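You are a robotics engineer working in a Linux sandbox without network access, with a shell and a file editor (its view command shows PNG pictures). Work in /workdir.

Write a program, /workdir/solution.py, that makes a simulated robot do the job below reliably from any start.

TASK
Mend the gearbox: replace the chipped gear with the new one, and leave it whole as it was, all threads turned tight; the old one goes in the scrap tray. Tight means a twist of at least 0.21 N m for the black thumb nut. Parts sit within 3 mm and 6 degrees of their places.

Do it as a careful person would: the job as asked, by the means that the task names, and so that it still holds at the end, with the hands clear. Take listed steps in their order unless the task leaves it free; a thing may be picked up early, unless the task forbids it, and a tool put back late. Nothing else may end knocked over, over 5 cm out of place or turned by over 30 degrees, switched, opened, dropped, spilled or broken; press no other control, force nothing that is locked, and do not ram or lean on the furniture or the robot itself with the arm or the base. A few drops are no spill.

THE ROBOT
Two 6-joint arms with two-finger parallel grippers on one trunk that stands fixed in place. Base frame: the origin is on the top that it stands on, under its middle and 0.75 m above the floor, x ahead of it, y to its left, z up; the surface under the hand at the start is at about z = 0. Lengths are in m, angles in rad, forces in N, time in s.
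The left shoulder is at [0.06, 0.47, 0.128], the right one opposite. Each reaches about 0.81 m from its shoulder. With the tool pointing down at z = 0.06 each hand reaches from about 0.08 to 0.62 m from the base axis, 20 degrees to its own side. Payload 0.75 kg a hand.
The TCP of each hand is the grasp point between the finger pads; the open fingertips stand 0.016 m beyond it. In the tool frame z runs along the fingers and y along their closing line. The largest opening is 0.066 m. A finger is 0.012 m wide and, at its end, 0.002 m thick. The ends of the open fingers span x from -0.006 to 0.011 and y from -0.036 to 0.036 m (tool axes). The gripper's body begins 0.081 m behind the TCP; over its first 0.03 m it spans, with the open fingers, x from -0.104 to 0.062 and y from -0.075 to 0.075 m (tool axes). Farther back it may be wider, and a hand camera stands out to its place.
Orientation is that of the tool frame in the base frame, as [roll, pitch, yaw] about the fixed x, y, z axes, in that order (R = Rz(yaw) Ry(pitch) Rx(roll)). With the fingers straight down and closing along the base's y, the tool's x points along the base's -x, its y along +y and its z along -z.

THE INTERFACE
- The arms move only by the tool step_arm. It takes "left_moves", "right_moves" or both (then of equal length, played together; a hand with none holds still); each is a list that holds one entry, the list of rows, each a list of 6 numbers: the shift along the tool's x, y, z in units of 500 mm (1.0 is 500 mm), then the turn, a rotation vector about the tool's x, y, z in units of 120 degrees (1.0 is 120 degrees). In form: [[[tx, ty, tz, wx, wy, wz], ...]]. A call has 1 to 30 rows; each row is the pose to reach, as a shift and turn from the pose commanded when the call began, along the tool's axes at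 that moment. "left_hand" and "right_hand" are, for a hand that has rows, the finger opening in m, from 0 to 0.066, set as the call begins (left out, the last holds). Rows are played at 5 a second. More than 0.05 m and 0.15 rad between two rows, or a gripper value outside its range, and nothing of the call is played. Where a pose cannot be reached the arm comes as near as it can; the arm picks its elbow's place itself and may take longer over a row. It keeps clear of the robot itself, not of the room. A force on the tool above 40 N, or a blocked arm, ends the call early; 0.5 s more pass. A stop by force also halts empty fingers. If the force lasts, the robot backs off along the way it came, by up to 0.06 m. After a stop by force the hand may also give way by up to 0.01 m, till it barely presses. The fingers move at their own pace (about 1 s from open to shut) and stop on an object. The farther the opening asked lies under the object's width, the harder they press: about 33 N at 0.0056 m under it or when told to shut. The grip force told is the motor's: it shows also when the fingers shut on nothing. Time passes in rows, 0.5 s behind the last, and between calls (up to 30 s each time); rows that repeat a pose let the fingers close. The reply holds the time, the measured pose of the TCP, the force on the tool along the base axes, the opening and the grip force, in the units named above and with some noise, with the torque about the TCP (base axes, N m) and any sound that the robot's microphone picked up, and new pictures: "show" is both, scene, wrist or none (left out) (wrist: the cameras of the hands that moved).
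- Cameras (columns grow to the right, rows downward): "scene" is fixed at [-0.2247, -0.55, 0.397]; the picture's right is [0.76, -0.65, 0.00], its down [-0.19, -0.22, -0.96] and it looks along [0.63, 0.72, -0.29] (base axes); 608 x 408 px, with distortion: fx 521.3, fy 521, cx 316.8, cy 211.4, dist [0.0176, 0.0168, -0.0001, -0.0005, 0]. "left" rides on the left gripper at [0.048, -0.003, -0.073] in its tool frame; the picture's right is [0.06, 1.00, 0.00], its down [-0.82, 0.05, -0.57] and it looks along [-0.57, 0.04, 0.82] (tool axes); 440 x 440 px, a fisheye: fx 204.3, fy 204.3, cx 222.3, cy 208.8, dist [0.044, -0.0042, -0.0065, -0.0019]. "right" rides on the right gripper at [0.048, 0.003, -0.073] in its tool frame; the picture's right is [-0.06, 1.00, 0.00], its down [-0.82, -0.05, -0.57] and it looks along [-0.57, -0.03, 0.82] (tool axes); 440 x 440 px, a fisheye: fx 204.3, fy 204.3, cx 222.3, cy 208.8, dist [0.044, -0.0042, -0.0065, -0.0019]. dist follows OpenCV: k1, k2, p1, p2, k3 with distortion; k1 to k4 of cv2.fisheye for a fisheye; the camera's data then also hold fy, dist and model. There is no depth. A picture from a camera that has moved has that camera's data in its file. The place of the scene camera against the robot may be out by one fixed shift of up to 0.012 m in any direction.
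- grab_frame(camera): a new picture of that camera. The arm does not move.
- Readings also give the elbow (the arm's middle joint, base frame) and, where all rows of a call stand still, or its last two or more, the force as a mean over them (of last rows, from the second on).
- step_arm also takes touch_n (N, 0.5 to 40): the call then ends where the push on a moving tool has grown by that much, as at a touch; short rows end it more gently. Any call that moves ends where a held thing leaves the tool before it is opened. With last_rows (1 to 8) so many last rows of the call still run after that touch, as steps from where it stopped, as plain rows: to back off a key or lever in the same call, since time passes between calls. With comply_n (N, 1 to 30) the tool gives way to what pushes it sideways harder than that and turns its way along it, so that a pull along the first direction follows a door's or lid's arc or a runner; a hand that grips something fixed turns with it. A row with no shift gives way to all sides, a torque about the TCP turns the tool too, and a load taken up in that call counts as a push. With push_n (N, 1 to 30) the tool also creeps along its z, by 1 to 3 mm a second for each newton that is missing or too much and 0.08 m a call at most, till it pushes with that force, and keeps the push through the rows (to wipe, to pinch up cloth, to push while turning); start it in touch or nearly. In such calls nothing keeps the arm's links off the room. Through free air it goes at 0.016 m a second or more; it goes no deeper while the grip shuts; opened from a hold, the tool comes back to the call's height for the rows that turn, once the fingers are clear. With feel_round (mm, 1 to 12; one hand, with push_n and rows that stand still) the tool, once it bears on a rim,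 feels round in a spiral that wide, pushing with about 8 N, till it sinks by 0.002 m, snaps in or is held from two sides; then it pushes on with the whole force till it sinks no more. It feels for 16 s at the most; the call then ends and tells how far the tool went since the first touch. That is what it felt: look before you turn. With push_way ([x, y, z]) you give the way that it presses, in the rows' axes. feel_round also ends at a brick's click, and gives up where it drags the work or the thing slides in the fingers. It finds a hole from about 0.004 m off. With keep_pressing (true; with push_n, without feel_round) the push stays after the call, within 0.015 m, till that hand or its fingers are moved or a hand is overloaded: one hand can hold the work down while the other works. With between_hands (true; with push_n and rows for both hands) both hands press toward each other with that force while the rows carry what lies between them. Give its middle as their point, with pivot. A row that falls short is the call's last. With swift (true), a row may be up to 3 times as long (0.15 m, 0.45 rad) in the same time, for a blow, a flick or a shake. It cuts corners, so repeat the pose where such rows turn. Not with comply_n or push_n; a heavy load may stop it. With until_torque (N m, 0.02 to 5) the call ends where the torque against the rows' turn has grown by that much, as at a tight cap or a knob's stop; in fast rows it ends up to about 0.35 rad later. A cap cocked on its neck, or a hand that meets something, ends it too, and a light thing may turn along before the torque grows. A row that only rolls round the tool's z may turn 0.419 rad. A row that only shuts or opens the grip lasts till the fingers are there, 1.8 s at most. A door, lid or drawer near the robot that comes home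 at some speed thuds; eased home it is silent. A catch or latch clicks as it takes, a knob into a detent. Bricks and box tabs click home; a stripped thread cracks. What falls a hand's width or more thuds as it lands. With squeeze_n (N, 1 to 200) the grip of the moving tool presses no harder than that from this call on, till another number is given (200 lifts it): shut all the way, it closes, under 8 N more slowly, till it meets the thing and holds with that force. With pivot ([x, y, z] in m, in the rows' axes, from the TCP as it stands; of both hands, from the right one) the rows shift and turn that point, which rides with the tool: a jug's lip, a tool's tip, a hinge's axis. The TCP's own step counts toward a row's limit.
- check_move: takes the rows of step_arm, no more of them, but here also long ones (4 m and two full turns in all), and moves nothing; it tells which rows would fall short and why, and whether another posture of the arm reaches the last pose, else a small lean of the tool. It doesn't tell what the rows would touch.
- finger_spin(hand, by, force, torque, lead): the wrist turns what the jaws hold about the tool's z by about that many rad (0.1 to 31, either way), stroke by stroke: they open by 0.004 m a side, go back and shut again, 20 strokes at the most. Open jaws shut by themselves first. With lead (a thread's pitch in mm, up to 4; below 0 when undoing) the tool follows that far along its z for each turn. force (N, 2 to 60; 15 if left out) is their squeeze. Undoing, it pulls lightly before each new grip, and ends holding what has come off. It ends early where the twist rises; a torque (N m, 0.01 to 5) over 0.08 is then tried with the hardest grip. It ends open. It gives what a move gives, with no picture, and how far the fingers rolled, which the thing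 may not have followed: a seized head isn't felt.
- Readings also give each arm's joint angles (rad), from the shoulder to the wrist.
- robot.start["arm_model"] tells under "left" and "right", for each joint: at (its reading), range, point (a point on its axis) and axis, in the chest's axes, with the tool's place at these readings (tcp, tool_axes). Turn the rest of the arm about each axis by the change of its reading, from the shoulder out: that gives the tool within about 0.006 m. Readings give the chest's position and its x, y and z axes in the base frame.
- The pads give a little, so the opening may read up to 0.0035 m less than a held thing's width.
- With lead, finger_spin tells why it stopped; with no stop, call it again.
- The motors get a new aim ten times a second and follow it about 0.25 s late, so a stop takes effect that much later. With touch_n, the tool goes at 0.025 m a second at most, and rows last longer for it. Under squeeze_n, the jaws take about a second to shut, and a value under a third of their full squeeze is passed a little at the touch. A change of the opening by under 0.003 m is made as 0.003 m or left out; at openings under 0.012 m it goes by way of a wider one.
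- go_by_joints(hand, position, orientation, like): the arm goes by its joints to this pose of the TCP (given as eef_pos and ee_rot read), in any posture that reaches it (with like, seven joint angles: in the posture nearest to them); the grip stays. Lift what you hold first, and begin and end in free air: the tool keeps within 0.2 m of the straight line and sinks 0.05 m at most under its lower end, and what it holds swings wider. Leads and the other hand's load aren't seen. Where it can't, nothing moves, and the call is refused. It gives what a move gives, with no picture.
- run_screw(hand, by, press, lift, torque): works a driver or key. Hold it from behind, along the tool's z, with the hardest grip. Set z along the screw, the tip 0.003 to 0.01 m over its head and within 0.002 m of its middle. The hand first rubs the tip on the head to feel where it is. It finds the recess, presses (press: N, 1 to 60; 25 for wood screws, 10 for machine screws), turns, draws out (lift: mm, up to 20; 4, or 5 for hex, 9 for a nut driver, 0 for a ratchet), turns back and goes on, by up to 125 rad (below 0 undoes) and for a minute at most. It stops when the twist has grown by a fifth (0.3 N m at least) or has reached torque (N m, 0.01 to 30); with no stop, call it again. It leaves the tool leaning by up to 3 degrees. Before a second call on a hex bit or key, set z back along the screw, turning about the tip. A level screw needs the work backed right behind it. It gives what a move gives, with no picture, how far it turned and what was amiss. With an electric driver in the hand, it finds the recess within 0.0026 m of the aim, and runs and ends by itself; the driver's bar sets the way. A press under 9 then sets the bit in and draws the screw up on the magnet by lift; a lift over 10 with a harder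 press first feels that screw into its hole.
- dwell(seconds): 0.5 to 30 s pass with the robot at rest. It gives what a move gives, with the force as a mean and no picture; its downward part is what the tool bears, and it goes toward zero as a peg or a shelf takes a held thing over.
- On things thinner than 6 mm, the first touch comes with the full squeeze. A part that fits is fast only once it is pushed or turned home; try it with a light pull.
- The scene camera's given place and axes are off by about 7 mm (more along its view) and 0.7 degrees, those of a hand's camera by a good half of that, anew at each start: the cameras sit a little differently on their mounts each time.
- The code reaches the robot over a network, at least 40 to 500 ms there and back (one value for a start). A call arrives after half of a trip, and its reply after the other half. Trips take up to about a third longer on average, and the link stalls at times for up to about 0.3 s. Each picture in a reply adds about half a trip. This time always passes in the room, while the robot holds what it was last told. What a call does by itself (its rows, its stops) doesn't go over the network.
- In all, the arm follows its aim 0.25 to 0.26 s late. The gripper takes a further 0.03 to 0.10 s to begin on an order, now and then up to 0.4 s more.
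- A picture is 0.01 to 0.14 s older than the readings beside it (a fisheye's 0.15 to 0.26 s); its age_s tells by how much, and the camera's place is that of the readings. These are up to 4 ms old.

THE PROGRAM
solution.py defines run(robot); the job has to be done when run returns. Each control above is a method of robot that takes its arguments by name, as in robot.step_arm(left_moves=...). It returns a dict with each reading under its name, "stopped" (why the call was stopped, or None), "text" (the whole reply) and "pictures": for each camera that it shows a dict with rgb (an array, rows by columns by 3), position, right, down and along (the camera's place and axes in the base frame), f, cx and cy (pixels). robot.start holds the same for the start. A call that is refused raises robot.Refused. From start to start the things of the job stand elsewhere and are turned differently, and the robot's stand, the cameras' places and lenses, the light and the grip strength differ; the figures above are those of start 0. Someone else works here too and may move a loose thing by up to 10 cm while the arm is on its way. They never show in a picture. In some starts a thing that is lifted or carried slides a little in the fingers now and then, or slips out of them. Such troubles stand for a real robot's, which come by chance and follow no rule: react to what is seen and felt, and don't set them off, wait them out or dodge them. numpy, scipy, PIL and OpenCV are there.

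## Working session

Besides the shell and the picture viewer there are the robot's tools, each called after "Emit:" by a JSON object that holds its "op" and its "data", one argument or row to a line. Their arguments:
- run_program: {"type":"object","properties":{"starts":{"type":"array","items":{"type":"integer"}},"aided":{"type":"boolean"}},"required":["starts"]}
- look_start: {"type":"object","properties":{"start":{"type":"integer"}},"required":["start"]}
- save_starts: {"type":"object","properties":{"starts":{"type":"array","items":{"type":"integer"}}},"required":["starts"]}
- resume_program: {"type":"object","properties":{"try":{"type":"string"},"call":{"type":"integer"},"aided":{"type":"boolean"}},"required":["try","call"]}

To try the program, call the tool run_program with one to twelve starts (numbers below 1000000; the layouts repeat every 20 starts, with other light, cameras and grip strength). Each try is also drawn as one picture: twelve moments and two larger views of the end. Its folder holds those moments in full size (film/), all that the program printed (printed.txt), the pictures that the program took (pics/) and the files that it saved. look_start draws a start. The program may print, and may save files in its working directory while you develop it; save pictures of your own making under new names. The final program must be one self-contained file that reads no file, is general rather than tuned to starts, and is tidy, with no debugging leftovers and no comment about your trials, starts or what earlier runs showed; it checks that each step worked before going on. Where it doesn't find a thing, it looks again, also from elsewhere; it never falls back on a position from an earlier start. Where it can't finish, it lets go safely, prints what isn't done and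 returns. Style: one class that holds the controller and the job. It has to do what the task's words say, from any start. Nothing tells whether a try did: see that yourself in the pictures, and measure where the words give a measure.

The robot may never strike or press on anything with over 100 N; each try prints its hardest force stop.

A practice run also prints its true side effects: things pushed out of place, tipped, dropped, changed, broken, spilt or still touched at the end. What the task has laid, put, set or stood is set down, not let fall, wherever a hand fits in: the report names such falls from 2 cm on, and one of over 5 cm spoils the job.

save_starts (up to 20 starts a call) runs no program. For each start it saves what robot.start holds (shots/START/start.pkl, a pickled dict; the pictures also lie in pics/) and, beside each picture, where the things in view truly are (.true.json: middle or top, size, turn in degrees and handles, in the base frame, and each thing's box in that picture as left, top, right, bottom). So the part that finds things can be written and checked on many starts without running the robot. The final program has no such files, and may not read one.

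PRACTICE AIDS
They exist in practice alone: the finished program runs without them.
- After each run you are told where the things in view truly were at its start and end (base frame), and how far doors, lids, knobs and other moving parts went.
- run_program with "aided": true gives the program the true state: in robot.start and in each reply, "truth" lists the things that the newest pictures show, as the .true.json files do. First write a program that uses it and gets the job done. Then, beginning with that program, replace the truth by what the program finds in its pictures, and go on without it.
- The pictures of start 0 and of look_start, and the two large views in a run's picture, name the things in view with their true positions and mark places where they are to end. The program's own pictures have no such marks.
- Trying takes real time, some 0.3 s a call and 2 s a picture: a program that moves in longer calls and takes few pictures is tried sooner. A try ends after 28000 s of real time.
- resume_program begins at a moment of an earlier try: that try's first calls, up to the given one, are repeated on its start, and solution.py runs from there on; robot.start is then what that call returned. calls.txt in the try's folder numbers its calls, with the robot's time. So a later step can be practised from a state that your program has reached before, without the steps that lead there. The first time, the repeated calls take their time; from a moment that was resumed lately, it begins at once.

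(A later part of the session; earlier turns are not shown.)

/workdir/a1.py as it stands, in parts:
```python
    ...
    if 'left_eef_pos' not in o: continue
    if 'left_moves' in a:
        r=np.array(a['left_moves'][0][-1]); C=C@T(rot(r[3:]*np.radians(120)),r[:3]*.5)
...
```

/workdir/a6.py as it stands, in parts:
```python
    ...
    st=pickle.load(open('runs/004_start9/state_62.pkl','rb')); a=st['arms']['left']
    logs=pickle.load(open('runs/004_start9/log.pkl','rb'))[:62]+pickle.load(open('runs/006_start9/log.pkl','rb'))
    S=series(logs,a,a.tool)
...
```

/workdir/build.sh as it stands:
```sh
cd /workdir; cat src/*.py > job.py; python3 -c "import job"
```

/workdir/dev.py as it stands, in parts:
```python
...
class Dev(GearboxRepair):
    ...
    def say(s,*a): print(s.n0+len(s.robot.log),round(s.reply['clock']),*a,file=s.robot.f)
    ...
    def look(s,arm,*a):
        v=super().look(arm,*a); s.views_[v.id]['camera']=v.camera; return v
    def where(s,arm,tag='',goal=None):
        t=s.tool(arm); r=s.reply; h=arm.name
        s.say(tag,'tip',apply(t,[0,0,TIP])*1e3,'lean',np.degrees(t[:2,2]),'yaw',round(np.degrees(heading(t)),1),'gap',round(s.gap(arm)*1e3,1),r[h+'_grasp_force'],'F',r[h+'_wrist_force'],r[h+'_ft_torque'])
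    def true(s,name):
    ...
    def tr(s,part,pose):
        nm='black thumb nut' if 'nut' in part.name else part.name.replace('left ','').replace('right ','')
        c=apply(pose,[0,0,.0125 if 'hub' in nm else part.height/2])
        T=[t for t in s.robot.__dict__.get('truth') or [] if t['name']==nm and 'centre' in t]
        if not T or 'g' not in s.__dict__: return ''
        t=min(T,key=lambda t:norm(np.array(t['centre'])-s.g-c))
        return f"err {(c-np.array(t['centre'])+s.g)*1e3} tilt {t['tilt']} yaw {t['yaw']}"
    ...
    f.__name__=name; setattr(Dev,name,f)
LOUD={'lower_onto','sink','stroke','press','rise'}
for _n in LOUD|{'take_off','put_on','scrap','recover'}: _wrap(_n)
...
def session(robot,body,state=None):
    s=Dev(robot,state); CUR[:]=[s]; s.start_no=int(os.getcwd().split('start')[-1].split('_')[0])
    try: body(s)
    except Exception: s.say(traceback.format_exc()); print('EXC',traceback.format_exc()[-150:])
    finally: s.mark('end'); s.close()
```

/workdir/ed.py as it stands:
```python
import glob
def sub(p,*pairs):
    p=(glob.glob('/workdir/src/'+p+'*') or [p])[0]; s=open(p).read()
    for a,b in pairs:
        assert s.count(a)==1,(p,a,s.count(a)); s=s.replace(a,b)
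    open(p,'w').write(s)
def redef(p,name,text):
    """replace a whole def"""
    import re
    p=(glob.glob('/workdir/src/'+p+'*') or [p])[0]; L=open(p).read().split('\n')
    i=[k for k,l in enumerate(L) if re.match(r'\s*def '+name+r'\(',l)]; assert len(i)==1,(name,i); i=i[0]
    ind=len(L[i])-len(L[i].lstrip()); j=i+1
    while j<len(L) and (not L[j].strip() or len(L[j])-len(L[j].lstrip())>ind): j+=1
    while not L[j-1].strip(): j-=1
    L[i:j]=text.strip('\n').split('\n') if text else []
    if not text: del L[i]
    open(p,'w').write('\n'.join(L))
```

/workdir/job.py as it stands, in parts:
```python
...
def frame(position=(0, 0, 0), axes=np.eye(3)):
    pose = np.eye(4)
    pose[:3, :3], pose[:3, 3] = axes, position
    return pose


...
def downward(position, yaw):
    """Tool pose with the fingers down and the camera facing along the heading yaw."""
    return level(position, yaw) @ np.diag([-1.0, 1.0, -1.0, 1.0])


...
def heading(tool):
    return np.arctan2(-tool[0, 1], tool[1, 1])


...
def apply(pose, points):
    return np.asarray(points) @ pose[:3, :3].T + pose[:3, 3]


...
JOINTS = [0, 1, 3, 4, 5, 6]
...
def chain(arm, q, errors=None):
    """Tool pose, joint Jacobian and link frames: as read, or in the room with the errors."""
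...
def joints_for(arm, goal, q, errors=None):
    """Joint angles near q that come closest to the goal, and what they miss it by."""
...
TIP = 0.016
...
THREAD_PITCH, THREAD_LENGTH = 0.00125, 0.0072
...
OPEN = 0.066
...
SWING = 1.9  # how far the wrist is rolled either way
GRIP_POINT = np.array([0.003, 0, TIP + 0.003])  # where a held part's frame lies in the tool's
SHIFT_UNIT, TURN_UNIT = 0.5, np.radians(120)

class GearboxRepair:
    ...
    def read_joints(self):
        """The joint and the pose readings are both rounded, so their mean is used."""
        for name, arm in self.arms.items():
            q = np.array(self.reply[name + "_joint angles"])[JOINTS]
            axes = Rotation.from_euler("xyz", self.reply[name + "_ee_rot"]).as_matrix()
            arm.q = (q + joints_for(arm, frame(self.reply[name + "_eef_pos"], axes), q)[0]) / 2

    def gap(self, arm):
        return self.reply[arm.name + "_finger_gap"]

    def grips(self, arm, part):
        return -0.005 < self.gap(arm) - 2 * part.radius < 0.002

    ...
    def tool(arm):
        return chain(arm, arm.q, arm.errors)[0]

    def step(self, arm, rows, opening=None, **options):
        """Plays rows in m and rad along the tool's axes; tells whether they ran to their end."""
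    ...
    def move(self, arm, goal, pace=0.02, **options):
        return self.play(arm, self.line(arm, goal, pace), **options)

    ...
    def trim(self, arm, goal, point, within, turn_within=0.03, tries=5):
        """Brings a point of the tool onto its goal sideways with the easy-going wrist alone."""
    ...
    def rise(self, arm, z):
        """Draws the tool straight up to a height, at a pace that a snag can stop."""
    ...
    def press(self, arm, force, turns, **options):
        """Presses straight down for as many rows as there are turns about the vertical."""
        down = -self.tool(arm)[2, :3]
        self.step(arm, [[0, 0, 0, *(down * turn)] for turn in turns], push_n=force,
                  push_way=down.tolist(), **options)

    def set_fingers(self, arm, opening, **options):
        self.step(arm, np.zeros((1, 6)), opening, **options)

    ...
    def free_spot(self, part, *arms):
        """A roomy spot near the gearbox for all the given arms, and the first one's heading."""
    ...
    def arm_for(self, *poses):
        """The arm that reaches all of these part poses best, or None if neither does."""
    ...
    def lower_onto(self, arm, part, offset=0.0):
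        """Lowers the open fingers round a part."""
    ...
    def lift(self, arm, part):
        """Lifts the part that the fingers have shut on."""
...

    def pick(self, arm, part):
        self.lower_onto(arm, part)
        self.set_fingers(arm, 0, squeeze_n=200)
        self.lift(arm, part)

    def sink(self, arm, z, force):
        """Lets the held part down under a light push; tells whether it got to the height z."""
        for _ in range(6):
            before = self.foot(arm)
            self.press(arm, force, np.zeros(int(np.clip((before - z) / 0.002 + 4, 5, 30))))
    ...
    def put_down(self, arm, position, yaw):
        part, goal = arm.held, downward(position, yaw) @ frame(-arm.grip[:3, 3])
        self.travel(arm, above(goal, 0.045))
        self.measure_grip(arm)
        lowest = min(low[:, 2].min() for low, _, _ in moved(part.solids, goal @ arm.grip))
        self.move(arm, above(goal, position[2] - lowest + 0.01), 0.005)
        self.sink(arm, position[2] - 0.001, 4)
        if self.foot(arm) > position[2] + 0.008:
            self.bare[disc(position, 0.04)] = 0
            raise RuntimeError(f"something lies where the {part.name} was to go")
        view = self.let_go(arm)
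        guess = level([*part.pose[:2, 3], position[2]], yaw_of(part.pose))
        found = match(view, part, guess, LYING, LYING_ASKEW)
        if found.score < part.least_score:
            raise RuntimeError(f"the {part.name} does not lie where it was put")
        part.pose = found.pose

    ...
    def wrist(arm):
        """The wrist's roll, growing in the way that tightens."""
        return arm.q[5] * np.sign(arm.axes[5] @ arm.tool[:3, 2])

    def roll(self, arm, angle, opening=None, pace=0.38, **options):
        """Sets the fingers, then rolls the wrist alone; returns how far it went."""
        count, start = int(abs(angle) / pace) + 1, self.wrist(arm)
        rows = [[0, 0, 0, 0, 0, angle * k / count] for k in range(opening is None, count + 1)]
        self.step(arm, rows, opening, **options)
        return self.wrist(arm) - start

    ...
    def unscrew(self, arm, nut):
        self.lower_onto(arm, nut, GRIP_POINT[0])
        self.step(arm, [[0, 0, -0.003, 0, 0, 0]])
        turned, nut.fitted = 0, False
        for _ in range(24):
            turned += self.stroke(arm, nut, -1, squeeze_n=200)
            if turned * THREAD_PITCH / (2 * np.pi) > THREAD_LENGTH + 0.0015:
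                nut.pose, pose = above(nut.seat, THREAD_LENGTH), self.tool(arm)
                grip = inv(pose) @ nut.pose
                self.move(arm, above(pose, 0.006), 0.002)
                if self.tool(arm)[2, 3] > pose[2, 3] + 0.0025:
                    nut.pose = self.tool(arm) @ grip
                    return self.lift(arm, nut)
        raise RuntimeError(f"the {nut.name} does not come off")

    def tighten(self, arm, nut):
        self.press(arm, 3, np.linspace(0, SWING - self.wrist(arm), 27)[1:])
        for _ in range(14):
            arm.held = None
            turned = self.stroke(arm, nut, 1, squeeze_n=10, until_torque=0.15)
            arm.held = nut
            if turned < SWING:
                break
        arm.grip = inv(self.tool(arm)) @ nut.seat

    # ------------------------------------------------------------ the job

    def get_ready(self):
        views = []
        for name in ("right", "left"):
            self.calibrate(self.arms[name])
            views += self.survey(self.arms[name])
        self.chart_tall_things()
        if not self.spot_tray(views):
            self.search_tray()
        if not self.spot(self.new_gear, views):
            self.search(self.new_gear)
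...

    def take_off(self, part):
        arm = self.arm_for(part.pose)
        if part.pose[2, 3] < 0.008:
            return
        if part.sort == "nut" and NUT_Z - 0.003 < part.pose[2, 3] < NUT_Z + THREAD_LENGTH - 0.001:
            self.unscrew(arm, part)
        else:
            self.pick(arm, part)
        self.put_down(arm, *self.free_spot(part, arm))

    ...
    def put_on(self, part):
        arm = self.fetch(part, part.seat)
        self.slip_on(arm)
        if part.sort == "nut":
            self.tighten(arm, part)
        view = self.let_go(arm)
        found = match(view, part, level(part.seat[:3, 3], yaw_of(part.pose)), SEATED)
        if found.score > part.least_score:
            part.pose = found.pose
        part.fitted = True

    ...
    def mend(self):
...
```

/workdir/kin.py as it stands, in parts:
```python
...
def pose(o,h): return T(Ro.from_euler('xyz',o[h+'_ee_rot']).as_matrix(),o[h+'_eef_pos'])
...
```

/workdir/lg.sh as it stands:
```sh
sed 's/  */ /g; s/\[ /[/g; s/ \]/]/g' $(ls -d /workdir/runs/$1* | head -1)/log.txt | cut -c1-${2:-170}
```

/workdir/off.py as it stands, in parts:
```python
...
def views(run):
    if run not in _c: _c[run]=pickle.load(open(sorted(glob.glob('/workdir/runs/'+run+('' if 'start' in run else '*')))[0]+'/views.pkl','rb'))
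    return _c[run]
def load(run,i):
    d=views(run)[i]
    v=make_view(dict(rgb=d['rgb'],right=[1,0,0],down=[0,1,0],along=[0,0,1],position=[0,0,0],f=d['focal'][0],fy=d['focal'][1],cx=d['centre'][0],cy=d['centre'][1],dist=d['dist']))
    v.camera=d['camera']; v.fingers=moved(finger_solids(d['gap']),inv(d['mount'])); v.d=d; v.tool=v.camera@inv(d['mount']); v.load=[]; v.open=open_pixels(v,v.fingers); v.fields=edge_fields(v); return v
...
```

```bash
cd /workdir; ./lg.sh 011_start12 190 | sed -n '/MARK take_off/,$p'; echo; ./lg.sh 011_start7 190 | sed -n '/MARK take_off end/,$p'
```

```text
95 160 === MARK take_off left thumb nut
98 168 sight 31 left 0.91 489 [-0. -0.4 -0.1]
98 168 match 31 left thumb n 0.72 at [-0.1 91.8 111.1] d [-0.1 -0.2 0.1] tilt [0.1 -0.4] yaw 0.0 err [-0.1 -0.2 0.3] tilt 0 yaw -90.0
101 172 lower_onto tip [0.3 91.1 115.2] lean [-0.2 0.5] yaw -90.1 gap 42.9 0.1 F [2.4, -0.8, 5.5] [0.3, 0.15, -0.01]
106 179 stroke=3.79 tip [-0.3 91.6 114.4] lean [0.3 1.1] yaw 43.0 gap 26.5 32.9 F [-1.2, 0.1, 0.7] [0.31, 0.12, -0.07]
109 187 stroke=3.78 tip [-0.5 91.2 113.4] lean [0. 1.1] yaw 43.2 gap 26.9 32.8 F [-0.9, 0.7, 3.9] [0.38, 0.38, -0.02]
112 194 stroke=3.79 tip [-0.2 91.6 113.] lean [0.1 1.4] yaw 43.2 gap 26.5 33.5 F [1.9, -5.1, 2.6] [0.32, 0.37, -0.03]
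114 200 stroke=3.77 tip [0.1 91.8 113.] lean [0.2 1.4] yaw 42.3 gap 26.1 33.5 F [0.2, -0.5, 4.5] [-0.02, 0.06, -0.09]
116 207 stroke=3.77 tip [-0.2 91.8 112.6] lean [0.1 1.3] yaw 43.1 gap 26.1 33.0 F [-0.5, 1.6, 0.6] [0.12, 0.19, -0.04]
118 213 stroke=3.78 tip [0.2 91.9 112.7] lean [0.1 1.5] yaw 43.1 gap 26.5 32.9 F [-0.3, 1.4, 3.0] [-0.23, 0.0, -0.06]
120 220 stroke=3.77 tip [-0.3 91.7 112.3] lean [0.1 1.5] yaw 42.4 gap 26.5 33.0 F [1.6, -5.4, 3.2] [0.46, 0.24, -0.07]
123 227 stroke=3.77 tip [0. 92.1 113.5] lean [-0.1 1.7] yaw 42.9 gap 26.5 33.2 F [-0.7, 3.1, -0.4] [-0.1, -0.09, -0.08]
125 233 stroke=3.78 tip [-0.4 92.1 113.4] lean [-0. 1.8] yaw 42.9 gap 25.4 33.4 F [2.1, -4.5, 1.5] [0.41, 0.31, -0.09]
127 240 stroke=3.78 tip [0.1 92.3 112.6] lean [-0.1 1.9] yaw 43.4 gap 25.0 33.1 F [0.1, -1.3, 0.4] [-0.08, -0.11, -0.07]
129 246 stroke=3.78 tip [0.1 92.2 113.5] lean [-0.1 1.9] yaw 42.5 gap 25.0 32.7 F [0.7, -0.9, 0.4] [-0.04, 0.04, -0.01]
131 253 stroke=3.78 tip [-0.7 91.6 113.8] lean [-0.1 1.7] yaw 42.9 gap 25.4 33.0 F [3.7, -9.1, 4.3] [0.25, 0.11, -0.03]
133 256 rise tip [-1.8 95.2 141.7] lean [-0.2 2.1] yaw 43.2 gap 25.4 33.5 F [-0.8, -0.5, -7.7] [-0.23, -0.23, 0.04]
135 257 sight 32 left 1.0 250 [0.3 1.1 0.7]
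135 257 match 32 left thumb n 0.77 at [-0.6 96. 146.2] d [0.5 0.3 -0.2] tilt [0.4 -0.8] yaw 0.4 grip [-1.4 -0.2 11.8] err [0.5 -0.1 -1.6] tilt 3 yaw -15.0
139 270 sight 33 left 0.9 225 [-1.7 0.5 -2.8]
139 270 match 33 left thumb n 0.81 at [-122.7 105.5 42.7] d [-0.1 -0.2 0.1] tilt [-0.3 -1.] yaw 166.3 grip [-1.6 -0.1 11.8] err [-1.7 -0.7 -2.1] tilt 1 yaw 151.0
141 276 press tip [-115.6 103.8 -0.8] lean [-0.1 -0.1] yaw -149.6 gap 25.4 33.0 F [-0.7, -0.4, 1.2] [-0.32, -0.11, 0.01]
142 278 press tip [-115.6 103.8 -0.9] lean [-0.1 -0.1] yaw -149.6 gap 25.7 32.7 F [0.6, -2.6, 5.0] [-0.07, -0.01, -0.02]
142 278 sink=0.00 tip [-115.6 103.8 -0.9] lean [-0.1 -0.1] yaw -149.6 gap 25.7 32.7 F [0.6, -2.6, 5.0] [-0.07, -0.01, -0.02]
144 281 rise tip [-115.3 104.9 41.1] lean [0.2 -0.4] yaw -149.2 gap 39.8 0.1 F [0.6, 1.2, -7.2] [-0.33, -0.03, 0.05]
147 284 sight 34 left 0.92 204 [-0.5 0.1 -2.6]
147 284 match 34 left thumb n 0.87 at [-117.5 105.7 -0.9] d [-0.5 2.6 -0.9] tilt [-0. -0.] yaw 167.6 err [-0.5 -0.3 -1.7] tilt 0 yaw 153.0
147 284 === MARK put_on left thumb nut
150 287 sight 35 left 0.91 223 [-1. 0.1 -1.9]
150 287 match 35 left thumb n 0.85 at [-117.3 105.6 -1.3] d [0.2 -0.1 -0.4] tilt [-0.1 -0.1] yaw 167.6 err [-0.3 -0.4 -2.1] tilt 0 yaw 153.0
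153 291 lower_onto tip [-120.4 104.6 2.5] lean [0. 0.1] yaw -154.9 gap 43.7 0.0 F [0.8, -1.9, 4.4] [0.31, 0.06, -0.07]
155 295 rise tip [-122.7 105.8 41.7] lean [0.1 0.3] yaw -155.3 gap 26.5 33.0 F [-0.5, 0.3, -9.0] [-0.29, -0.06, 0.05]
157 296 sight 36 left 0.91 237 [-0.6 0. -2.2]
157 296 match 36 left thumb n 0.76 at [-119.7 107.1 38.9] d [-0.2 -0.2 -0.5] tilt [-0.4 -0.5] yaw 167.1 grip [3.2 0.1 19.] err [-0.8 0.1 -1.9] tilt 0 yaw 154.0
161 309 sight 37 left 1.0 249 [0.2 1.2 0.5]
161 309 match 37 left thumb n 0.69 at [-0.3 90.4 140.2] d [0. 0. -0.1] tilt [0. 0.1] yaw 3.4 grip [3.1 0.1 19.] err [-0.3 -0.6 -0.6] tilt 1 yaw -10.0
171 320 press tip [3.4 92.3 124.4] lean [0.3 -0.4] yaw 40.8 gap 26.5 33.3 F [3.0, -4.4, 18.2] [0.4, 0.23, -0.06]
172 322 press tip [2.8 93.1 124.4] lean [0.2 -0.2] yaw 40.8 gap 26.5 32.5 F [0.2, 1.3, 1.6] [0.1, -0.02, 0.03]
172 322 sink=0.00 tip [2.8 93.1 124.4] lean [0.2 -0.2] yaw 40.8 gap 26.5 32.5 F [0.2, 1.3, 1.6] [0.1, -0.02, 0.03]
173 323 rise tip [4.1 91.6 142.3] lean [0.3 -0.3] yaw 40.7 gap 26.5 32.7 F [0.7, -0.5, -7.4] [-0.34, -0.08, 0.01]
175 324 sight 38 left 1.0 247 [0.2 0.7 0.8]
175 324 match 38 left thumb n 0.68 at [1.9 89.8 139.6] d [0.2 0.2 -0.3] tilt [-0.1 0.7] yaw 3.3 grip [2.9 0.1 19.4] err [-0.1 -0.1 -1.2] tilt 1 yaw -10.0
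181 332 press tip [2.5 93.8 120.8] lean [1.1 0.1] yaw 40.5 gap 26.5 32.7 F [-0.3, 1.6, 7.6] [0.02, 0.13, 0.0]
181 332 sink=1.00 tip [2.5 93.8 120.8] lean [1.1 0.1] yaw 40.5 gap 26.5 32.7 F [-0.3, 1.6, 7.6] [0.02, 0.13, 0.0]
182 334 press tip [2.5 93.8 120.8] lean [1.1 0.1] yaw 40.5 gap 26.5 33.1 F [0.0, 1.6, 10.1] [0.13, 0.18, 0.0]
182 334 sink=1.00 tip [2.5 93.8 120.8] lean [1.1 0.1] yaw 40.5 gap 26.5 33.1 F [0.0, 1.6, 10.1] [0.13, 0.18, 0.0]
183 340 press tip [-2.7 91.6 120.] lean [-1.3 -0.6] yaw -174.1 gap 26.1 33.2 F [-5.6, 4.7, 7.6] [-0.22, 0.01, 0.08]
186 348 stroke=3.78 tip [-0.3 91.8 112.6] lean [-1.5 0.2] yaw -173.3 gap 26.9 7.7 F [-2.6, 4.3, 0.9] [-0.14, -0.01, 0.05]
188 354 stroke=3.77 tip [-0.2 91.9 112.3] lean [-1.5 0.2] yaw -173.6 gap 27.3 8.5 F [-1.4, 3.7, -0.2] [-0.07, -0.08, 0.03]
192 363 stroke=3.79 tip [-0.5 92. 114.3] lean [-1.7 0.5] yaw -173.4 gap 27.7 8.1 F [-4.3, 6.8, -2.0] [-0.23, -0.22, 0.07]
195 371 stroke=3.79 tip [-0.5 91.7 115.1] lean [-2. 0.3] yaw -173.6 gap 26.9 8.3 F [-1.7, 1.6, -0.4] [-0.21, -0.11, 0.06]
197 379 stroke=3.78 tip [0.1 91.9 115.6] lean [-1.9 0.4] yaw -173.0 gap 26.5 9.5 F [2.2, -2.0, 0.4] [0.33, 0.16, 0.04]
199 386 stroke=3.78 tip [-0.2 91.9 115.7] lean [-2.1 0.3] yaw -173.2 gap 26.5 9.3 F [-1.1, 1.5, -0.3] [0.28, 0.06, 0.0]
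201 394 stroke=3.78 tip [0.9 91.8 116.1] lean [-1.8 0.4] yaw -173.0 gap 26.5 7.8 F [0.1, 1.6, -2.2] [0.29, 0.1, 0.03]
205 403 stroke=3.79 tip [-0.8 91.9 116.2] lean [-1.9 0.7] yaw -174.0 gap 26.5 9.3 F [-1.5, -1.5, 1.0] [-0.1, -0.17, 0.01]
207 410 stroke=3.77 tip [-1. 91.9 116.9] lean [-2. 0.8] yaw -173.0 gap 26.9 9.4 F [-1.0, 1.6, 1.1] [-0.16, -0.06, 0.06]
 !! 209 step_arm stopped in row 7 (left hand): the torque grew by the amount asked; the commanded pose is now the measured one 
209 417 stroke=1.62 tip [-3.1 95.2 115.8] lean [-2.3 1.6] yaw -49.9 gap 26.5 8.9 F [-3.7, 5.4, 0.1] [-0.16, -0.15, -0.16]
211 421 rise tip [-1.9 93.6 153.1] lean [-2.3 1.7] yaw -49.1 gap 40.6 0.1 F [-0.5, 0.8, -7.0] [-0.37, -0.08, -0.01]
214 423 sight 39 left 0.91 267 [0.2 -0.6 0.3]
214 423 match 39 left thumb n 0.65 at [-0.1 92.2 111.2] d [-0.1 0.2 0.2] tilt [0. -0.2] yaw -0.0 err [-0.1 0.2 0.4] tilt 0 yaw -19.0
214 423 === MARK end

201 412 === MARK take_off end plate
206 427 sight 39 left 0.96 516 [-0.5 -0.2 0.4]
206 427 match 39 end plate 0.66 at [0.6 0.2 100.] d [0.6 0.2 -1.] tilt [0. 0.6] yaw -0.1 err [0.6 0.3 -1.] tilt 0 yaw -90.0
213 435 lower_onto tip [1.4 -2.7 103.9] lean [-0. -0.8] yaw -90.1 gap 63.0 0.0 F [1.7, -3.7, 3.4] [0.18, 0.15, -0.04]
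215 439 rise tip [1.4 -2.8 145.] lean [0.1 -0.5] yaw -89.8 gap 45.5 32.5 F [-9.3, 16.7, -7.4] [-0.15, -0.14, -0.01]
217 440 sight 40 left 1.0 154 [-1.4 -0.9 0.3]
217 440 match 40 end plate 0.79 at [1.3 -0.6 144.3] d [0. -0.7 0.8] tilt [-0.3 -0.2] yaw 0.2 grip [2.3 -0. 17.] err [0.3 0.4 0.3] tilt 0 yaw -90.0
220 447 sight 41 left 0.95 138 [-0.6 1.1 3.1]
220 447 match 41 end plate 0.87 at [-127.4 152.8 41.2] d [0.1 -0.1 -5.] tilt [-0.9 -0.3] yaw -29.5 grip [2.4 0.1 22.] err [-1.5 -1.2 -1.8] tilt 1 yaw -120.0
222 453 press tip [-128.9 148.4 4.] lean [-0.1 -0.2] yaw -120.0 gap 45.5 32.5 F [0.0, 0.2, 11.3] [0.42, 0.36, 0.06]
222 453 sink=1.00 tip [-128.9 148.4 4.] lean [-0.1 -0.2] yaw -120.0 gap 45.5 32.5 F [0.0, 0.2, 11.3] [0.42, 0.36, 0.06]
224 457 rise tip [-127.7 147.8 45.5] lean [0.2 -0.3] yaw -120.1 gap 59.6 0.0 F [1.0, -0.6, -5.9] [-0.19, -0.11, 0.0]
227 459 sight 42 left 0.95 128 [-0.2 1. 3.]
227 459 match 42 end plate 0.91 at [-127.4 150.3 -1.5] d [0.2 -0. -1.5] tilt [0. 0.] yaw -30.0 err [-1.4 -0.7 -1.5] tilt 0 yaw -120.0
227 459 === MARK put_on end plate
230 462 sight 43 left 0.96 119 [-0.9 0.9 2.9]
230 462 match 43 end plate 0.92 at [-127.1 150. -1.6] d [0.3 -0.4 -0.1] tilt [0. 0.] yaw -30.0 err [-1.1 -1. -1.6] tilt 0 yaw -120.0
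235 469 lower_onto tip [-129. 148. -1.2] lean [0.1 0.3] yaw -120.1 gap 63.0 0.0 F [0.7, -0.7, 2.5] [0.19, 0.15, 0.05]
237 474 rise tip [-127.8 146.2 44.1] lean [0.4 -0.] yaw -120.2 gap 45.5 32.8 F [-0.2, -0.4, -7.9] [-0.18, -0.12, -0.02]
239 475 sight 44 left 0.96 136 [-0.5 1.3 2.8]
239 475 match 44 end plate 0.87 at [-126.3 148.1 43.6] d [0.2 0.2 -0.5] tilt [0. 0.3] yaw -30.1 grip [2.6 0. 16.9] err [-1.3 -0.8 -1.4] tilt 0 yaw -120.0
242 482 sight 45 left 0.99 160 [-0.6 -0.5 0.5]
242 482 match 45 end plate 0.81 at [2. 2.7 137.7] d [-0. -0. 0.3] tilt [0.4 -0.5] yaw 0.5 grip [2.6 0. 16.6] err [0.1 -0.3 -0.3] tilt 1 yaw -89.0
248 491 press tip [0.4 -3.2 110.2] lean [0.7 0.8] yaw -90.1 gap 45.5 32.6 F [5.2, -9.6, 1.4] [0.26, 0.14, 0.02]
248 491 sink=1.00 tip [0.4 -3.2 110.2] lean [0.7 0.8] yaw -90.1 gap 45.5 32.6 F [5.2, -9.6, 1.4] [0.26, 0.14, 0.02]
249 493 press tip [0.5 -3.4 101.8] lean [1. 0.2] yaw -90.0 gap 45.5 32.1 F [3.0, -7.1, 6.0] [0.5, 0.26, 0.06]
249 493 sink=1.00 tip [0.5 -3.4 101.8] lean [1. 0.2] yaw -90.0 gap 45.5 32.1 F [3.0, -7.1, 6.0] [0.5, 0.26, 0.06]
251 497 rise tip [0.6 -5.4 136.5] lean [0.8 0.1] yaw -90.1 gap 59.6 0.0 F [-8.7, 15.7, -5.3] [-0.18, -0.16, -0.04]
254 499 sight 46 left 0.82 455 [-0.3 -0.5 0.5]
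254 499 match 46 end plate 0.68 at [0.6 -0.2 100.] d [0.6 -0.2 -1.] tilt [0. 0.7] yaw -0.2 err [0.6 0.8 -1.] tilt 0 yaw -90.0
254 499 === MARK end
```

```bash
cd /workdir; cat > calls.py <<'E'
"""calls.py run a b [statefile]: per-call point positions"""
import sys
from dev import *
d=sorted(glob.glob('runs/'+sys.argv[1]+('' if 'start' in sys.argv[1] else '*')))[0]; a,b=int(sys.argv[2]),int(sys.argv[3]); L=pickle.load(open(d+'/log.pkl','rb')); V=pickle.load(open(d+'/views.pkl','rb'))
S=sorted((pickle.load(open(f,'rb')) for f in glob.glob(d+'/state_*')),key=lambda s:s['n0']); n0=S[-1]['n0']-len(L); st=[s for s in S if s['n0']>=b][0]
for i in range(a,b+1):
    n,k,r=L[i-1-n0]
    if n!='step_arm': continue
    h='left' if 'left_moves' in k else 'right'; arm=st['arms'][h]; q=np.array(r[h+'_joint angles'])[JOINTS]
    q=(q+joints_for(arm,frame(r[h+'_eef_pos'],Rotation.from_euler('xyz',r[h+'_ee_rot']).as_matrix()),q)[0])/2; t=chain(arm,q,arm.errors)[0]
    v=[v for v in V if v['n']<=i][-1:]; p=v[0]['grip'][:3,3] if v and v[0]['held'] else [0,0,TIP]
    rows=np.array(k[h+'_moves'][0]); last=rows[-1]*np.repeat([500,2094],3)
    print(' '.join(' '.join(map(str,(i,len(rows),last,{a:b for a,b in k.items() if 'moves' not in a and a!='push_way'} or '','->',apply(t,p)*1e3,'dq',np.rint((q-q0)*1e3).astype(int) if 'q0' in dir() else '','F',r[h+'_wrist_force'],r[h+'_ft_torque'][2],round(r[h+'_finger_gap']*1e3,1)))).replace('[ ','[').split())); q0=q
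E
python3 calls.py 011_start12 158 183; grep -n "" runs/011_start12/printed.txt | head
```

```text
158 30 [ 61.4 39.7 -101.6 19.7 21.7 -2051.4] -> [-49.1 102.5 152.8] dq F [-5.0, 10.3, -6.1] -0.05 26.5
159 20 [ -42.8 22.6 14.7 -12.7 -4.7 -1367.8] -> [-0.4 90.1 141. ] dq [-99 99 -91 -11 -5 1276] F [1.6, -1.6, 4.6] -0.02 26.5
162 4 [-1.5 0.6 8.8 -0.5 -1.8 9.7] -> [ 0.4 92.7 130.5] dq [-4 2 32 0 -33 -13] F [1.4, -2.9, 5.0] 0.08 26.5
163 1 [0.8 -0.1 -0. 0.4 4.1 -9.9] -> [ 0.5 92.7 130.4] dq [0 0 1 0 0 9] F [0.4, 0.1, 2.9] -0.05 26.5
164 1 [0.6 -0.2 -0. 0.9 2.9 9.6] -> [-0.6 92.4 130.1] dq [ 0 0 1 5 -1 -10] F [-0.2, 0.2, 3.0] 0.02 26.5
165 1 [-0.4 -0.6 -0. 2.9 -2.2 -9. ] -> [-0.6 92.4 129.7] dq [0 1 0 0 0 3] F [-2.1, 2.9, 1.9] -0.04 26.5
166 1 [-0.1 -0.5 -0. 2.6 -0.6 -0.9] -> [-0.6 92.4 129.6] dq [0 0 0 0 0 0] F [-0.9, 2.7, 1.4] -0.01 26.5
167 1 [-0.1 -0.5 -0. 2.6 -0.6 -0.9] -> [ 0.1 91.2 129.5] dq [0 1 0 -1 -6 4] F [1.5, -2.3, 3.8] 0.01 26.5
168 1 [-0.7 1.4 -0. -7.2 -3.5 7.9] -> [ 1. 92.7 129.3] dq [0 -1 1 -7 3 1] F [-3.1, 4.8, -1.3] 0.01 26.5
169 1 [1.4 -0.8 -0. 4. 6.9 1.1] -> [-0.1 92.5 129.3] dq [-1 0 -1 6 2 -1] F [-0.1, -1.3, 3.1] 0.02 26.5
170 1 [0.1 -0.4 -0. 1.8 0.5 1.8] -> [-0.1 92.5 129.3] dq [0 0 0 0 0 0] F [-0.7, 0.2, 1.8] 0.02 26.5
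171 9 [0. 0. 0. 0. -0. 0.] {'push_n': 3} -> [ 1. 90.4 121.5] dq [ 0 6 19 0 -36 0] F [3.0, -4.4, 18.2] -0.06 26.5
172 5 [0. 0. 0. -0. 0. 0.] {'push_n': 3} -> [ 0.4 91.2 121.4] dq [1 0 1 -1 4 1] F [0.2, 1.3, 1.6] 0.03 26.5
173 4 [ 1.1 -0.4 -35.7 42.1 12.4 2.7] -> [ 1.7 89.6 139.3] dq [ 0 -8 -49 -1 54 -1] F [0.7, -0.5, -7.4] 0.01 26.5
176 4 [ 0.3 4.1 24.8 -47.2 -20.4 -0.6] -> [-0.8 91.7 133.4] dq [ 4 -1 21 -1 -14 2] F [2.2, -2.5, 4.7] -0.02 26.5
177 1 [-0.4 -0.2 -0. 1.2 -2. -0.5] -> [-1.5 91.5 132.7] dq [5 -1 3 -6 -4 7] F [2.4, -2.3, 4.8] 0.01 26.5
178 1 [-0.9 -0.5 -0. 2.6 -4.3 -0.4] -> [-1.7 91.8 132.3] dq [0 1 1 0 1 0] F [1.1, -0.9, 3.7] 0.0 26.5
179 1 [-0.8 -0.8 -0. 3.8 -3.9 -0.4] -> [-0.3 92.6 131.6] dq [0 1 1 -7 -1 0] F [-3.0, 3.4, 1.7] 0.06 26.5
180 1 [0.5 -0.4 -0. 1.9 2.8 -1.9] -> [ 0.2 91.6 131.6] dq [0 0 0 0 -5 0] F [1.7, -1.5, 4.2] 0.0 26.5
181 10 [0. 0. 0. 0. 0. 0.] {'push_n': 3} -> [ 0.1 91.8 117.7] dq [ 0 7 38 -1 -49 0] F [-0.3, 1.6, 7.6] 0.0 26.5
182 5 [0. 0. 0. 0. 0. 0.] {'push_n': 6} -> [ 0.1 91.8 117.7] dq [0 0 0 0 0 0] F [0.0, 1.6, 10.1] 0.0 26.5
183 26 [ 0. 0. 0. 56.5 42.9 3753. ] {'push_n': 3} -> [ 0.5 91.8 116.9] dq [ -8 5 -4 43 7 -3764] F [-5.6, 4.7, 7.6] 0.08 26.1
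```

```bash
cd /workdir; cat > solution.py <<'E'
import sys; sys.path.insert(0,'/workdir')
from dev import *
def body(s):
    a=s.arms['left']; nut=s.stack[0]; s.n0=207
    s.roll(a,-SWING-s.wrist(a),2*nut.radius+.011)
    s.roll(a,1.2,0,squeeze_n=200); w0=s.wrist(a); s.where(a,'go')
    for i in range(44):
        s.step(a,[[0,0,0,0,0,.05]]*3)
        s.say(i,'cmd %.2f w %.3f'%(.05*i+.05,s.wrist(a)-w0),s.reply['left_ft_torque'][2],round(s.gap(a)*1e3,1),apply(s.tool(a),[0,0,TIP])*1e3)
        if i%3==2:
            s.robot.grab_frame(camera='left'); s.say(s.tr(nut,nut.seat))
def run(robot): session(robot,body,'/workdir/runs/011_start12/state_214.pkl')
E
```

```text
(no output)
```

Emit:
{"op": "resume_program", "data": {
  "try": "011_start12",
  "call": 207,
  "aided": true
}}

```text
start 12: the program ran to its end; ended at 469 s after 60 calls; force stops 1, the hardest at 43 N; side effects: gear nut0 is still touched; picture: runs/012_start12/film.png
truly, at the start (base frame, m): twenty-eight-tooth gear middle [0.24, -0.002, 0.043], turned 96.0 degrees; sixteen-tooth gear middle [0.24, 0.042, 0.043], turned -90.0 degrees; new gear middle [0.451, 0.339, 0.007], turned -136.0 degrees; nineteen-tooth gear middle [0.24, 0.042, 0.056], turned -90.0 degrees; twenty-two-tooth gear middle [0.24, -0.002, 0.069], turned 98.0 degrees; twenty-two-tooth gear middle [0.24, 0.042, 0.069], turned -90.0 degrees; nineteen-tooth gear middle [0.24, -0.002, 0.082], turned 99.0 degrees; hub gear middle [0.24, 0.042, 0.088], turned -90.0 degrees; end plate middle [0.24, 0.02, 0.106], turned -90.0 degrees; black thumb nut middle [0.24, 0.112, 0.118], turned -90.0 degrees; black thumb nut middle [0.24, -0.072, 0.118], turned -90.0 degrees; chipped gear middle [0.24, -0.002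, 0.056], turned 97.0 degrees; scrap tray top [0.201, -0.328, 0.004], turned -122.0 degrees; leaflet middle [0.521, -0.039, 0.133], turned -100.0 degrees; scrap tray middle [0.201, -0.328, 0.016], turned -122.0 degrees; packing card middle [0.31, 0.28, 0.003], turned -87.0 degrees
truly, at the end (base frame, m): twenty-eight-tooth gear middle [0.24, -0.002, 0.043], turned 96.0 degrees; sixteen-tooth gear middle [0.24, 0.042, 0.043], turned -90.0 degrees; new gear middle [0.451, 0.339, 0.007], turned -136.0 degrees; nineteen-tooth gear middle [0.24, 0.042, 0.056], turned -90.0 degrees; twenty-two-tooth gear middle [0.24, -0.002, 0.069], turned 98.0 degrees; twenty-two-tooth gear middle [0.24, 0.042, 0.069], turned -90.0 degrees; nineteen-tooth gear middle [0.24, -0.002, 0.082], turned 99.0 degrees; hub gear middle [0.24, 0.042, 0.088], turned -90.0 degrees; end plate middle [0.24, 0.02, 0.106], turned -90.0 degrees; black thumb nut middle [0.24, 0.112, 0.118], turned -29.0 degrees; black thumb nut middle [0.24, -0.072, 0.118], turned -90.0 degrees; chipped gear middle [0.24, -0.002, 0.056], turned 97.0 degrees; scrap tray top [0.201, -0.328, 0.004], turned -122.0 degrees; packing card middle [0.31, 0.28, 0.003], turned -87.0 degrees; scrap tray middle [0.201, -0.328, 0.016], turned -122.0 degrees; leaflet middle [0.521, -0.039, 0.133], turned -100.0 degrees
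```

```bash
cd /workdir; ./lg.sh 012
```

```text
209 415 go tip [-1.7 92.6 116.5] lean [-2.2 0.9] yaw -22.6 gap 26.9 33.0 F [-0.2, -2.3, 7.2] [-0.14, -0.18, 0.47]
210 417 0 cmd 0.05 w 0.084 0.21 26.5 [-2.7 93.1 116.5]
211 418 1 cmd 0.10 w 0.125 0.29 26.5 [-3. 93.6 116.5]
212 419 2 cmd 0.15 w 0.177 0.28 26.1 [-3.4 94.2 116.6]
213 419 err [0. -0. 0.2] tilt 0 yaw -27.0
214 420 3 cmd 0.20 w 0.218 0.39 25.7 [-3.7 94.7 116.5]
215 421 4 cmd 0.25 w 0.262 0.47 25.7 [-4.2 95. 116.5]
216 423 5 cmd 0.30 w 0.311 0.48 25.7 [-4.6 95.6 116.5]
217 423 err [0. -0. 0.2] tilt 0 yaw -28.0
218 424 6 cmd 0.35 w 0.363 0.49 25.7 [-4.9 96.1 116.9]
219 425 7 cmd 0.40 w 0.415 0.43 25.4 [-5.1 97. 116.7]
220 426 8 cmd 0.45 w 0.479 0.17 24.6 [-5.2 98.1 116.7]
221 426 err [0. -0. 0.2] tilt 0 yaw -28.0
222 428 9 cmd 0.50 w 0.532 0.21 23.8 [-5.5 99.1 116.6]
223 429 10 cmd 0.55 w 0.577 0.29 23.4 [-5.4 99.6 116.6]
224 430 11 cmd 0.60 w 0.615 0.45 23.0 [-5.4 100.1 116.6]
225 430 err [0. -0. 0.2] tilt 0 yaw -28.0
226 431 12 cmd 0.65 w 0.673 0.38 22.6 [-5.2 100.9 116.8]
227 432 13 cmd 0.70 w 0.742 0.13 21.5 [-4.9 102. 116.8]
228 434 14 cmd 0.75 w 0.791 0.09 20.7 [-4.8 102.4 116.7]
229 434 err [0. -0. 0.2] tilt 0 yaw -29.0
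230 435 15 cmd 0.80 w 0.833 0.21 19.9 [-4.3 103.3 116.5]
231 436 16 cmd 0.85 w 0.880 0.28 19.5 [-4.1 103.9 116.8]
232 437 17 cmd 0.90 w 0.929 0.22 18.7 [-3.6 104.7 116.9]
233 437 err [0. -0. 0.2] tilt 0 yaw -29.0
 !! 27 step_arm stopped in row 3 (left hand): the force on the tool passed its limit at 43 N (the readings are from after the stop); the commanded pose is now the measure
234 438 18 cmd 0.95 w 0.936 0.13 18.7 [-4. 105. 117.]
235 440 19 cmd 1.00 w 0.991 -0.05 16.8 [-2.5 106.5 117.]
236 441 20 cmd 1.05 w 1.036 0.09 16.0 [-2.2 107.1 116.7]
237 441 err [0. -0. 0.2] tilt 0 yaw -29.0
238 442 21 cmd 1.10 w 1.085 0.07 14.8 [-1.6 107.7 117.]
239 443 22 cmd 1.15 w 1.129 0.15 14.0 [-1. 108.2 117.2]
240 444 23 cmd 1.20 w 1.173 0.21 13.3 [-0.4 108.5 117.2]
241 444 err [0. -0. 0.2] tilt 0 yaw -29.0
 !! 35 step_arm stopped in row 3 (left hand): the held thing left the tool; the commanded pose is now the measured one 
242 446 24 cmd 1.25 w 1.236 0.02 0.0 [0.5 110.9 117.9]
243 447 25 cmd 1.30 w 1.283 0.03 0.0 [0.4 111. 117.9]
244 448 26 cmd 1.35 w 1.330 0.01 0.0 [0.4 111. 117.9]
245 448 err [0. -0. 0.2] tilt 0 yaw -29.0
246 450 27 cmd 1.40 w 1.381 0.02 0.0 [0.3 111.2 118.]
247 451 28 cmd 1.45 w 1.437 0.02 0.0 [0.5 111. 118.4]
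248 452 29 cmd 1.50 w 1.482 0.05 0.0 [0.7 111. 118.4]
249 452 err [0. -0. 0.2] tilt 0 yaw -29.0
250 453 30 cmd 1.55 w 1.533 0.01 0.0 [0.6 111.2 118.5]
251 454 31 cmd 1.60 w 1.583 0.05 0.0 [0.7 111.2 118.5]
252 456 32 cmd 1.65 w 1.632 0.03 0.0 [1.1 111.4 118.4]
253 456 err [0. -0. 0.2] tilt 0 yaw -29.0
254 457 33 cmd 1.70 w 1.683 0.01 0.0 [1.1 111.4 118.4]
255 458 34 cmd 1.75 w 1.733 0.03 0.0 [1.3 111.4 118.4]
256 459 35 cmd 1.80 w 1.778 0.01 0.0 [1.3 111.4 118.4]
257 459 err [0. -0. 0.2] tilt 0 yaw -29.0
258 461 36 cmd 1.85 w 1.828 0.06 0.0 [1.4 111.4 118.4]
259 462 37 cmd 1.90 w 1.879 0.02 0.0 [1.4 111.5 118.4]
260 463 38 cmd 1.95 w 1.932 0.0 0.0 [1.5 111.5 118.3]
261 463 err [0. -0. 0.2] tilt 0 yaw -29.0
262 464 39 cmd 2.00 w 1.979 0.1 0.0 [1.5 111.5 118.3]
263 466 40 cmd 2.05 w 2.030 0.01 0.0 [1.5 111.5 118.3]
264 467 41 cmd 2.10 w 2.076 0.07 0.0 [1.5 111.5 118.3]
265 467 err [0. -0. 0.2] tilt 0 yaw -29.0
266 468 42 cmd 2.15 w 2.125 0.03 0.0 [1.5 111.5 118.4]
267 469 43 cmd 2.20 w 2.175 0.06 0.0 [1.5 111.5 118.4]
267 469 === MARK end
```

```bash
cd /workdir; python3 - <<'E'
from ed import *
redef('70','stroke','''
    def regrip(self, arm, nut, way):
        """Opens the fingers, winds the wrist back and centres it on the nut again."""
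        self.roll(arm, -way * SWING - self.wrist(arm), 2 * nut.radius + 0.011)
        goal = downward(nut.seat[:3, 3] + [0, 0, TIP + 0.004], heading(self.tool(arm)))
        if norm(self.tool(arm)[:2, 2]) > 0.03:
            self.move(arm, goal)
        for _ in range(4):
            high = self.tool(arm)[2, 3] - goal[2, 3]
            if abs(high) > 0.0025:
                self.step(arm, [[0, 0, high, 0, 0, 0]])
        self.trim(arm, goal, np.zeros(3), 0.0012)

    def stroke(self, arm, nut, way, **options):
        """Turns the nut as far as the wrist goes, and returns that angle; way 1 tightens."""
        self.regrip(arm, nut, way)
        turned = self.roll(arm, 2 * way * SWING, 0, **options)
        if not self.reply["stopped"] and not self.grips(arm, nut):
            raise RuntimeError(f"the fingers missed the {nut.name}")
        return abs(turned)
''')
redef('70','tighten','''
    def tighten(self, arm, nut):
        """Turns the nut on in small steps with the hardest grip; tells whether it is tight."""
        self.regrip(arm, nut, 1)
        self.set_fingers(arm, 0, squeeze_n=200)
        twists = [0.0]
        while len(twists) < 20 and max(twists) < TWIST_AIM and max(twists[:-5], default=0) < 0.2:
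            self.step(arm, [[0, 0, 0, 0, 0, 0.07]] * 3)
            twists.append(self.reply[arm.name + "_ft_torque"][2])
        return max(twists) > TWIST_LEAST

    def screw_down(self, arm, nut):
        """Starts the held nut on its thread, runs it down and tightens it."""
        self.press(arm, 3, np.linspace(0, SWING - self.wrist(arm), 28)[1:])
        arm.held, nut.pose = None, nut.seat
        for _ in range(20):
            self.stroke(arm, nut, 1, squeeze_n=20, until_torque=0.12)
            if self.reply["stopped"] and self.tighten(arm, nut):
                return
        raise RuntimeError(f"the {nut.name} does not get tight")
''')
sub('50',("SHIFT_UNIT, TURN_UNIT =","TWIST_AIM, TWIST_LEAST = 0.4, 0.32  # N m as read, which includes the wrist's friction\nSHIFT_UNIT, TURN_UNIT ="))
redef('70','pick','''
    def pick(self, arm, part):
        if part.sort == "nut" and norm((part.pose - part.seat)[:3, 3]) < THREAD_LENGTH + 0.002:
            self.unscrew(arm, part)
        else:
            self.lower_onto(arm, part)
            self.set_fingers(arm, 0, squeeze_n=200)
        self.lift(arm, part)
''')
sub('70',("return self.lift(arm, nut)","return"))
redef('70','let_go','''
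    def let_go(self, arm, part):
        """Opens the fingers and backs off; returns a picture of the part."""
        if arm.held:
            arm.held, part.pose = None, self.tool(arm) @ arm.grip
        self.step(arm, [[0, 0, -0.003, 0, 0, 0]] * 4, 2 * part.radius + 0.013)
        self.rise(arm, self.tool(arm)[2, 3] + 0.04)
        self.set_fingers(arm, OPEN)
        return self.look(arm)
''')
sub('70',("view = self.let_go(arm)","view = self.let_go(arm, part)"))
sub('80',("view = self.let_go(arm)","view = self.let_go(arm, part)"),("self.tighten(arm, part)","self.screw_down(arm, part)"))
redef('80','take_off','''
    def take_off(self, part):
        if part.pose[2, 3] > 0.008:
            arm = self.arm_for(part.pose)
            self.pick(arm, part)
            self.put_down(arm, *self.free_spot(part, arm))
''')
sub('dev.py',("LOUD={'lower_onto','sink','stroke','press','rise'}","LOUD={'lower_onto','sink','stroke','tighten'}"))
E
./build.sh
cat > solution.py <<'E'
import sys; sys.path.insert(0,'/workdir')
from dev import *
def run(robot): session(robot,lambda s:s.mend())
E
```

```text
(no output)
```

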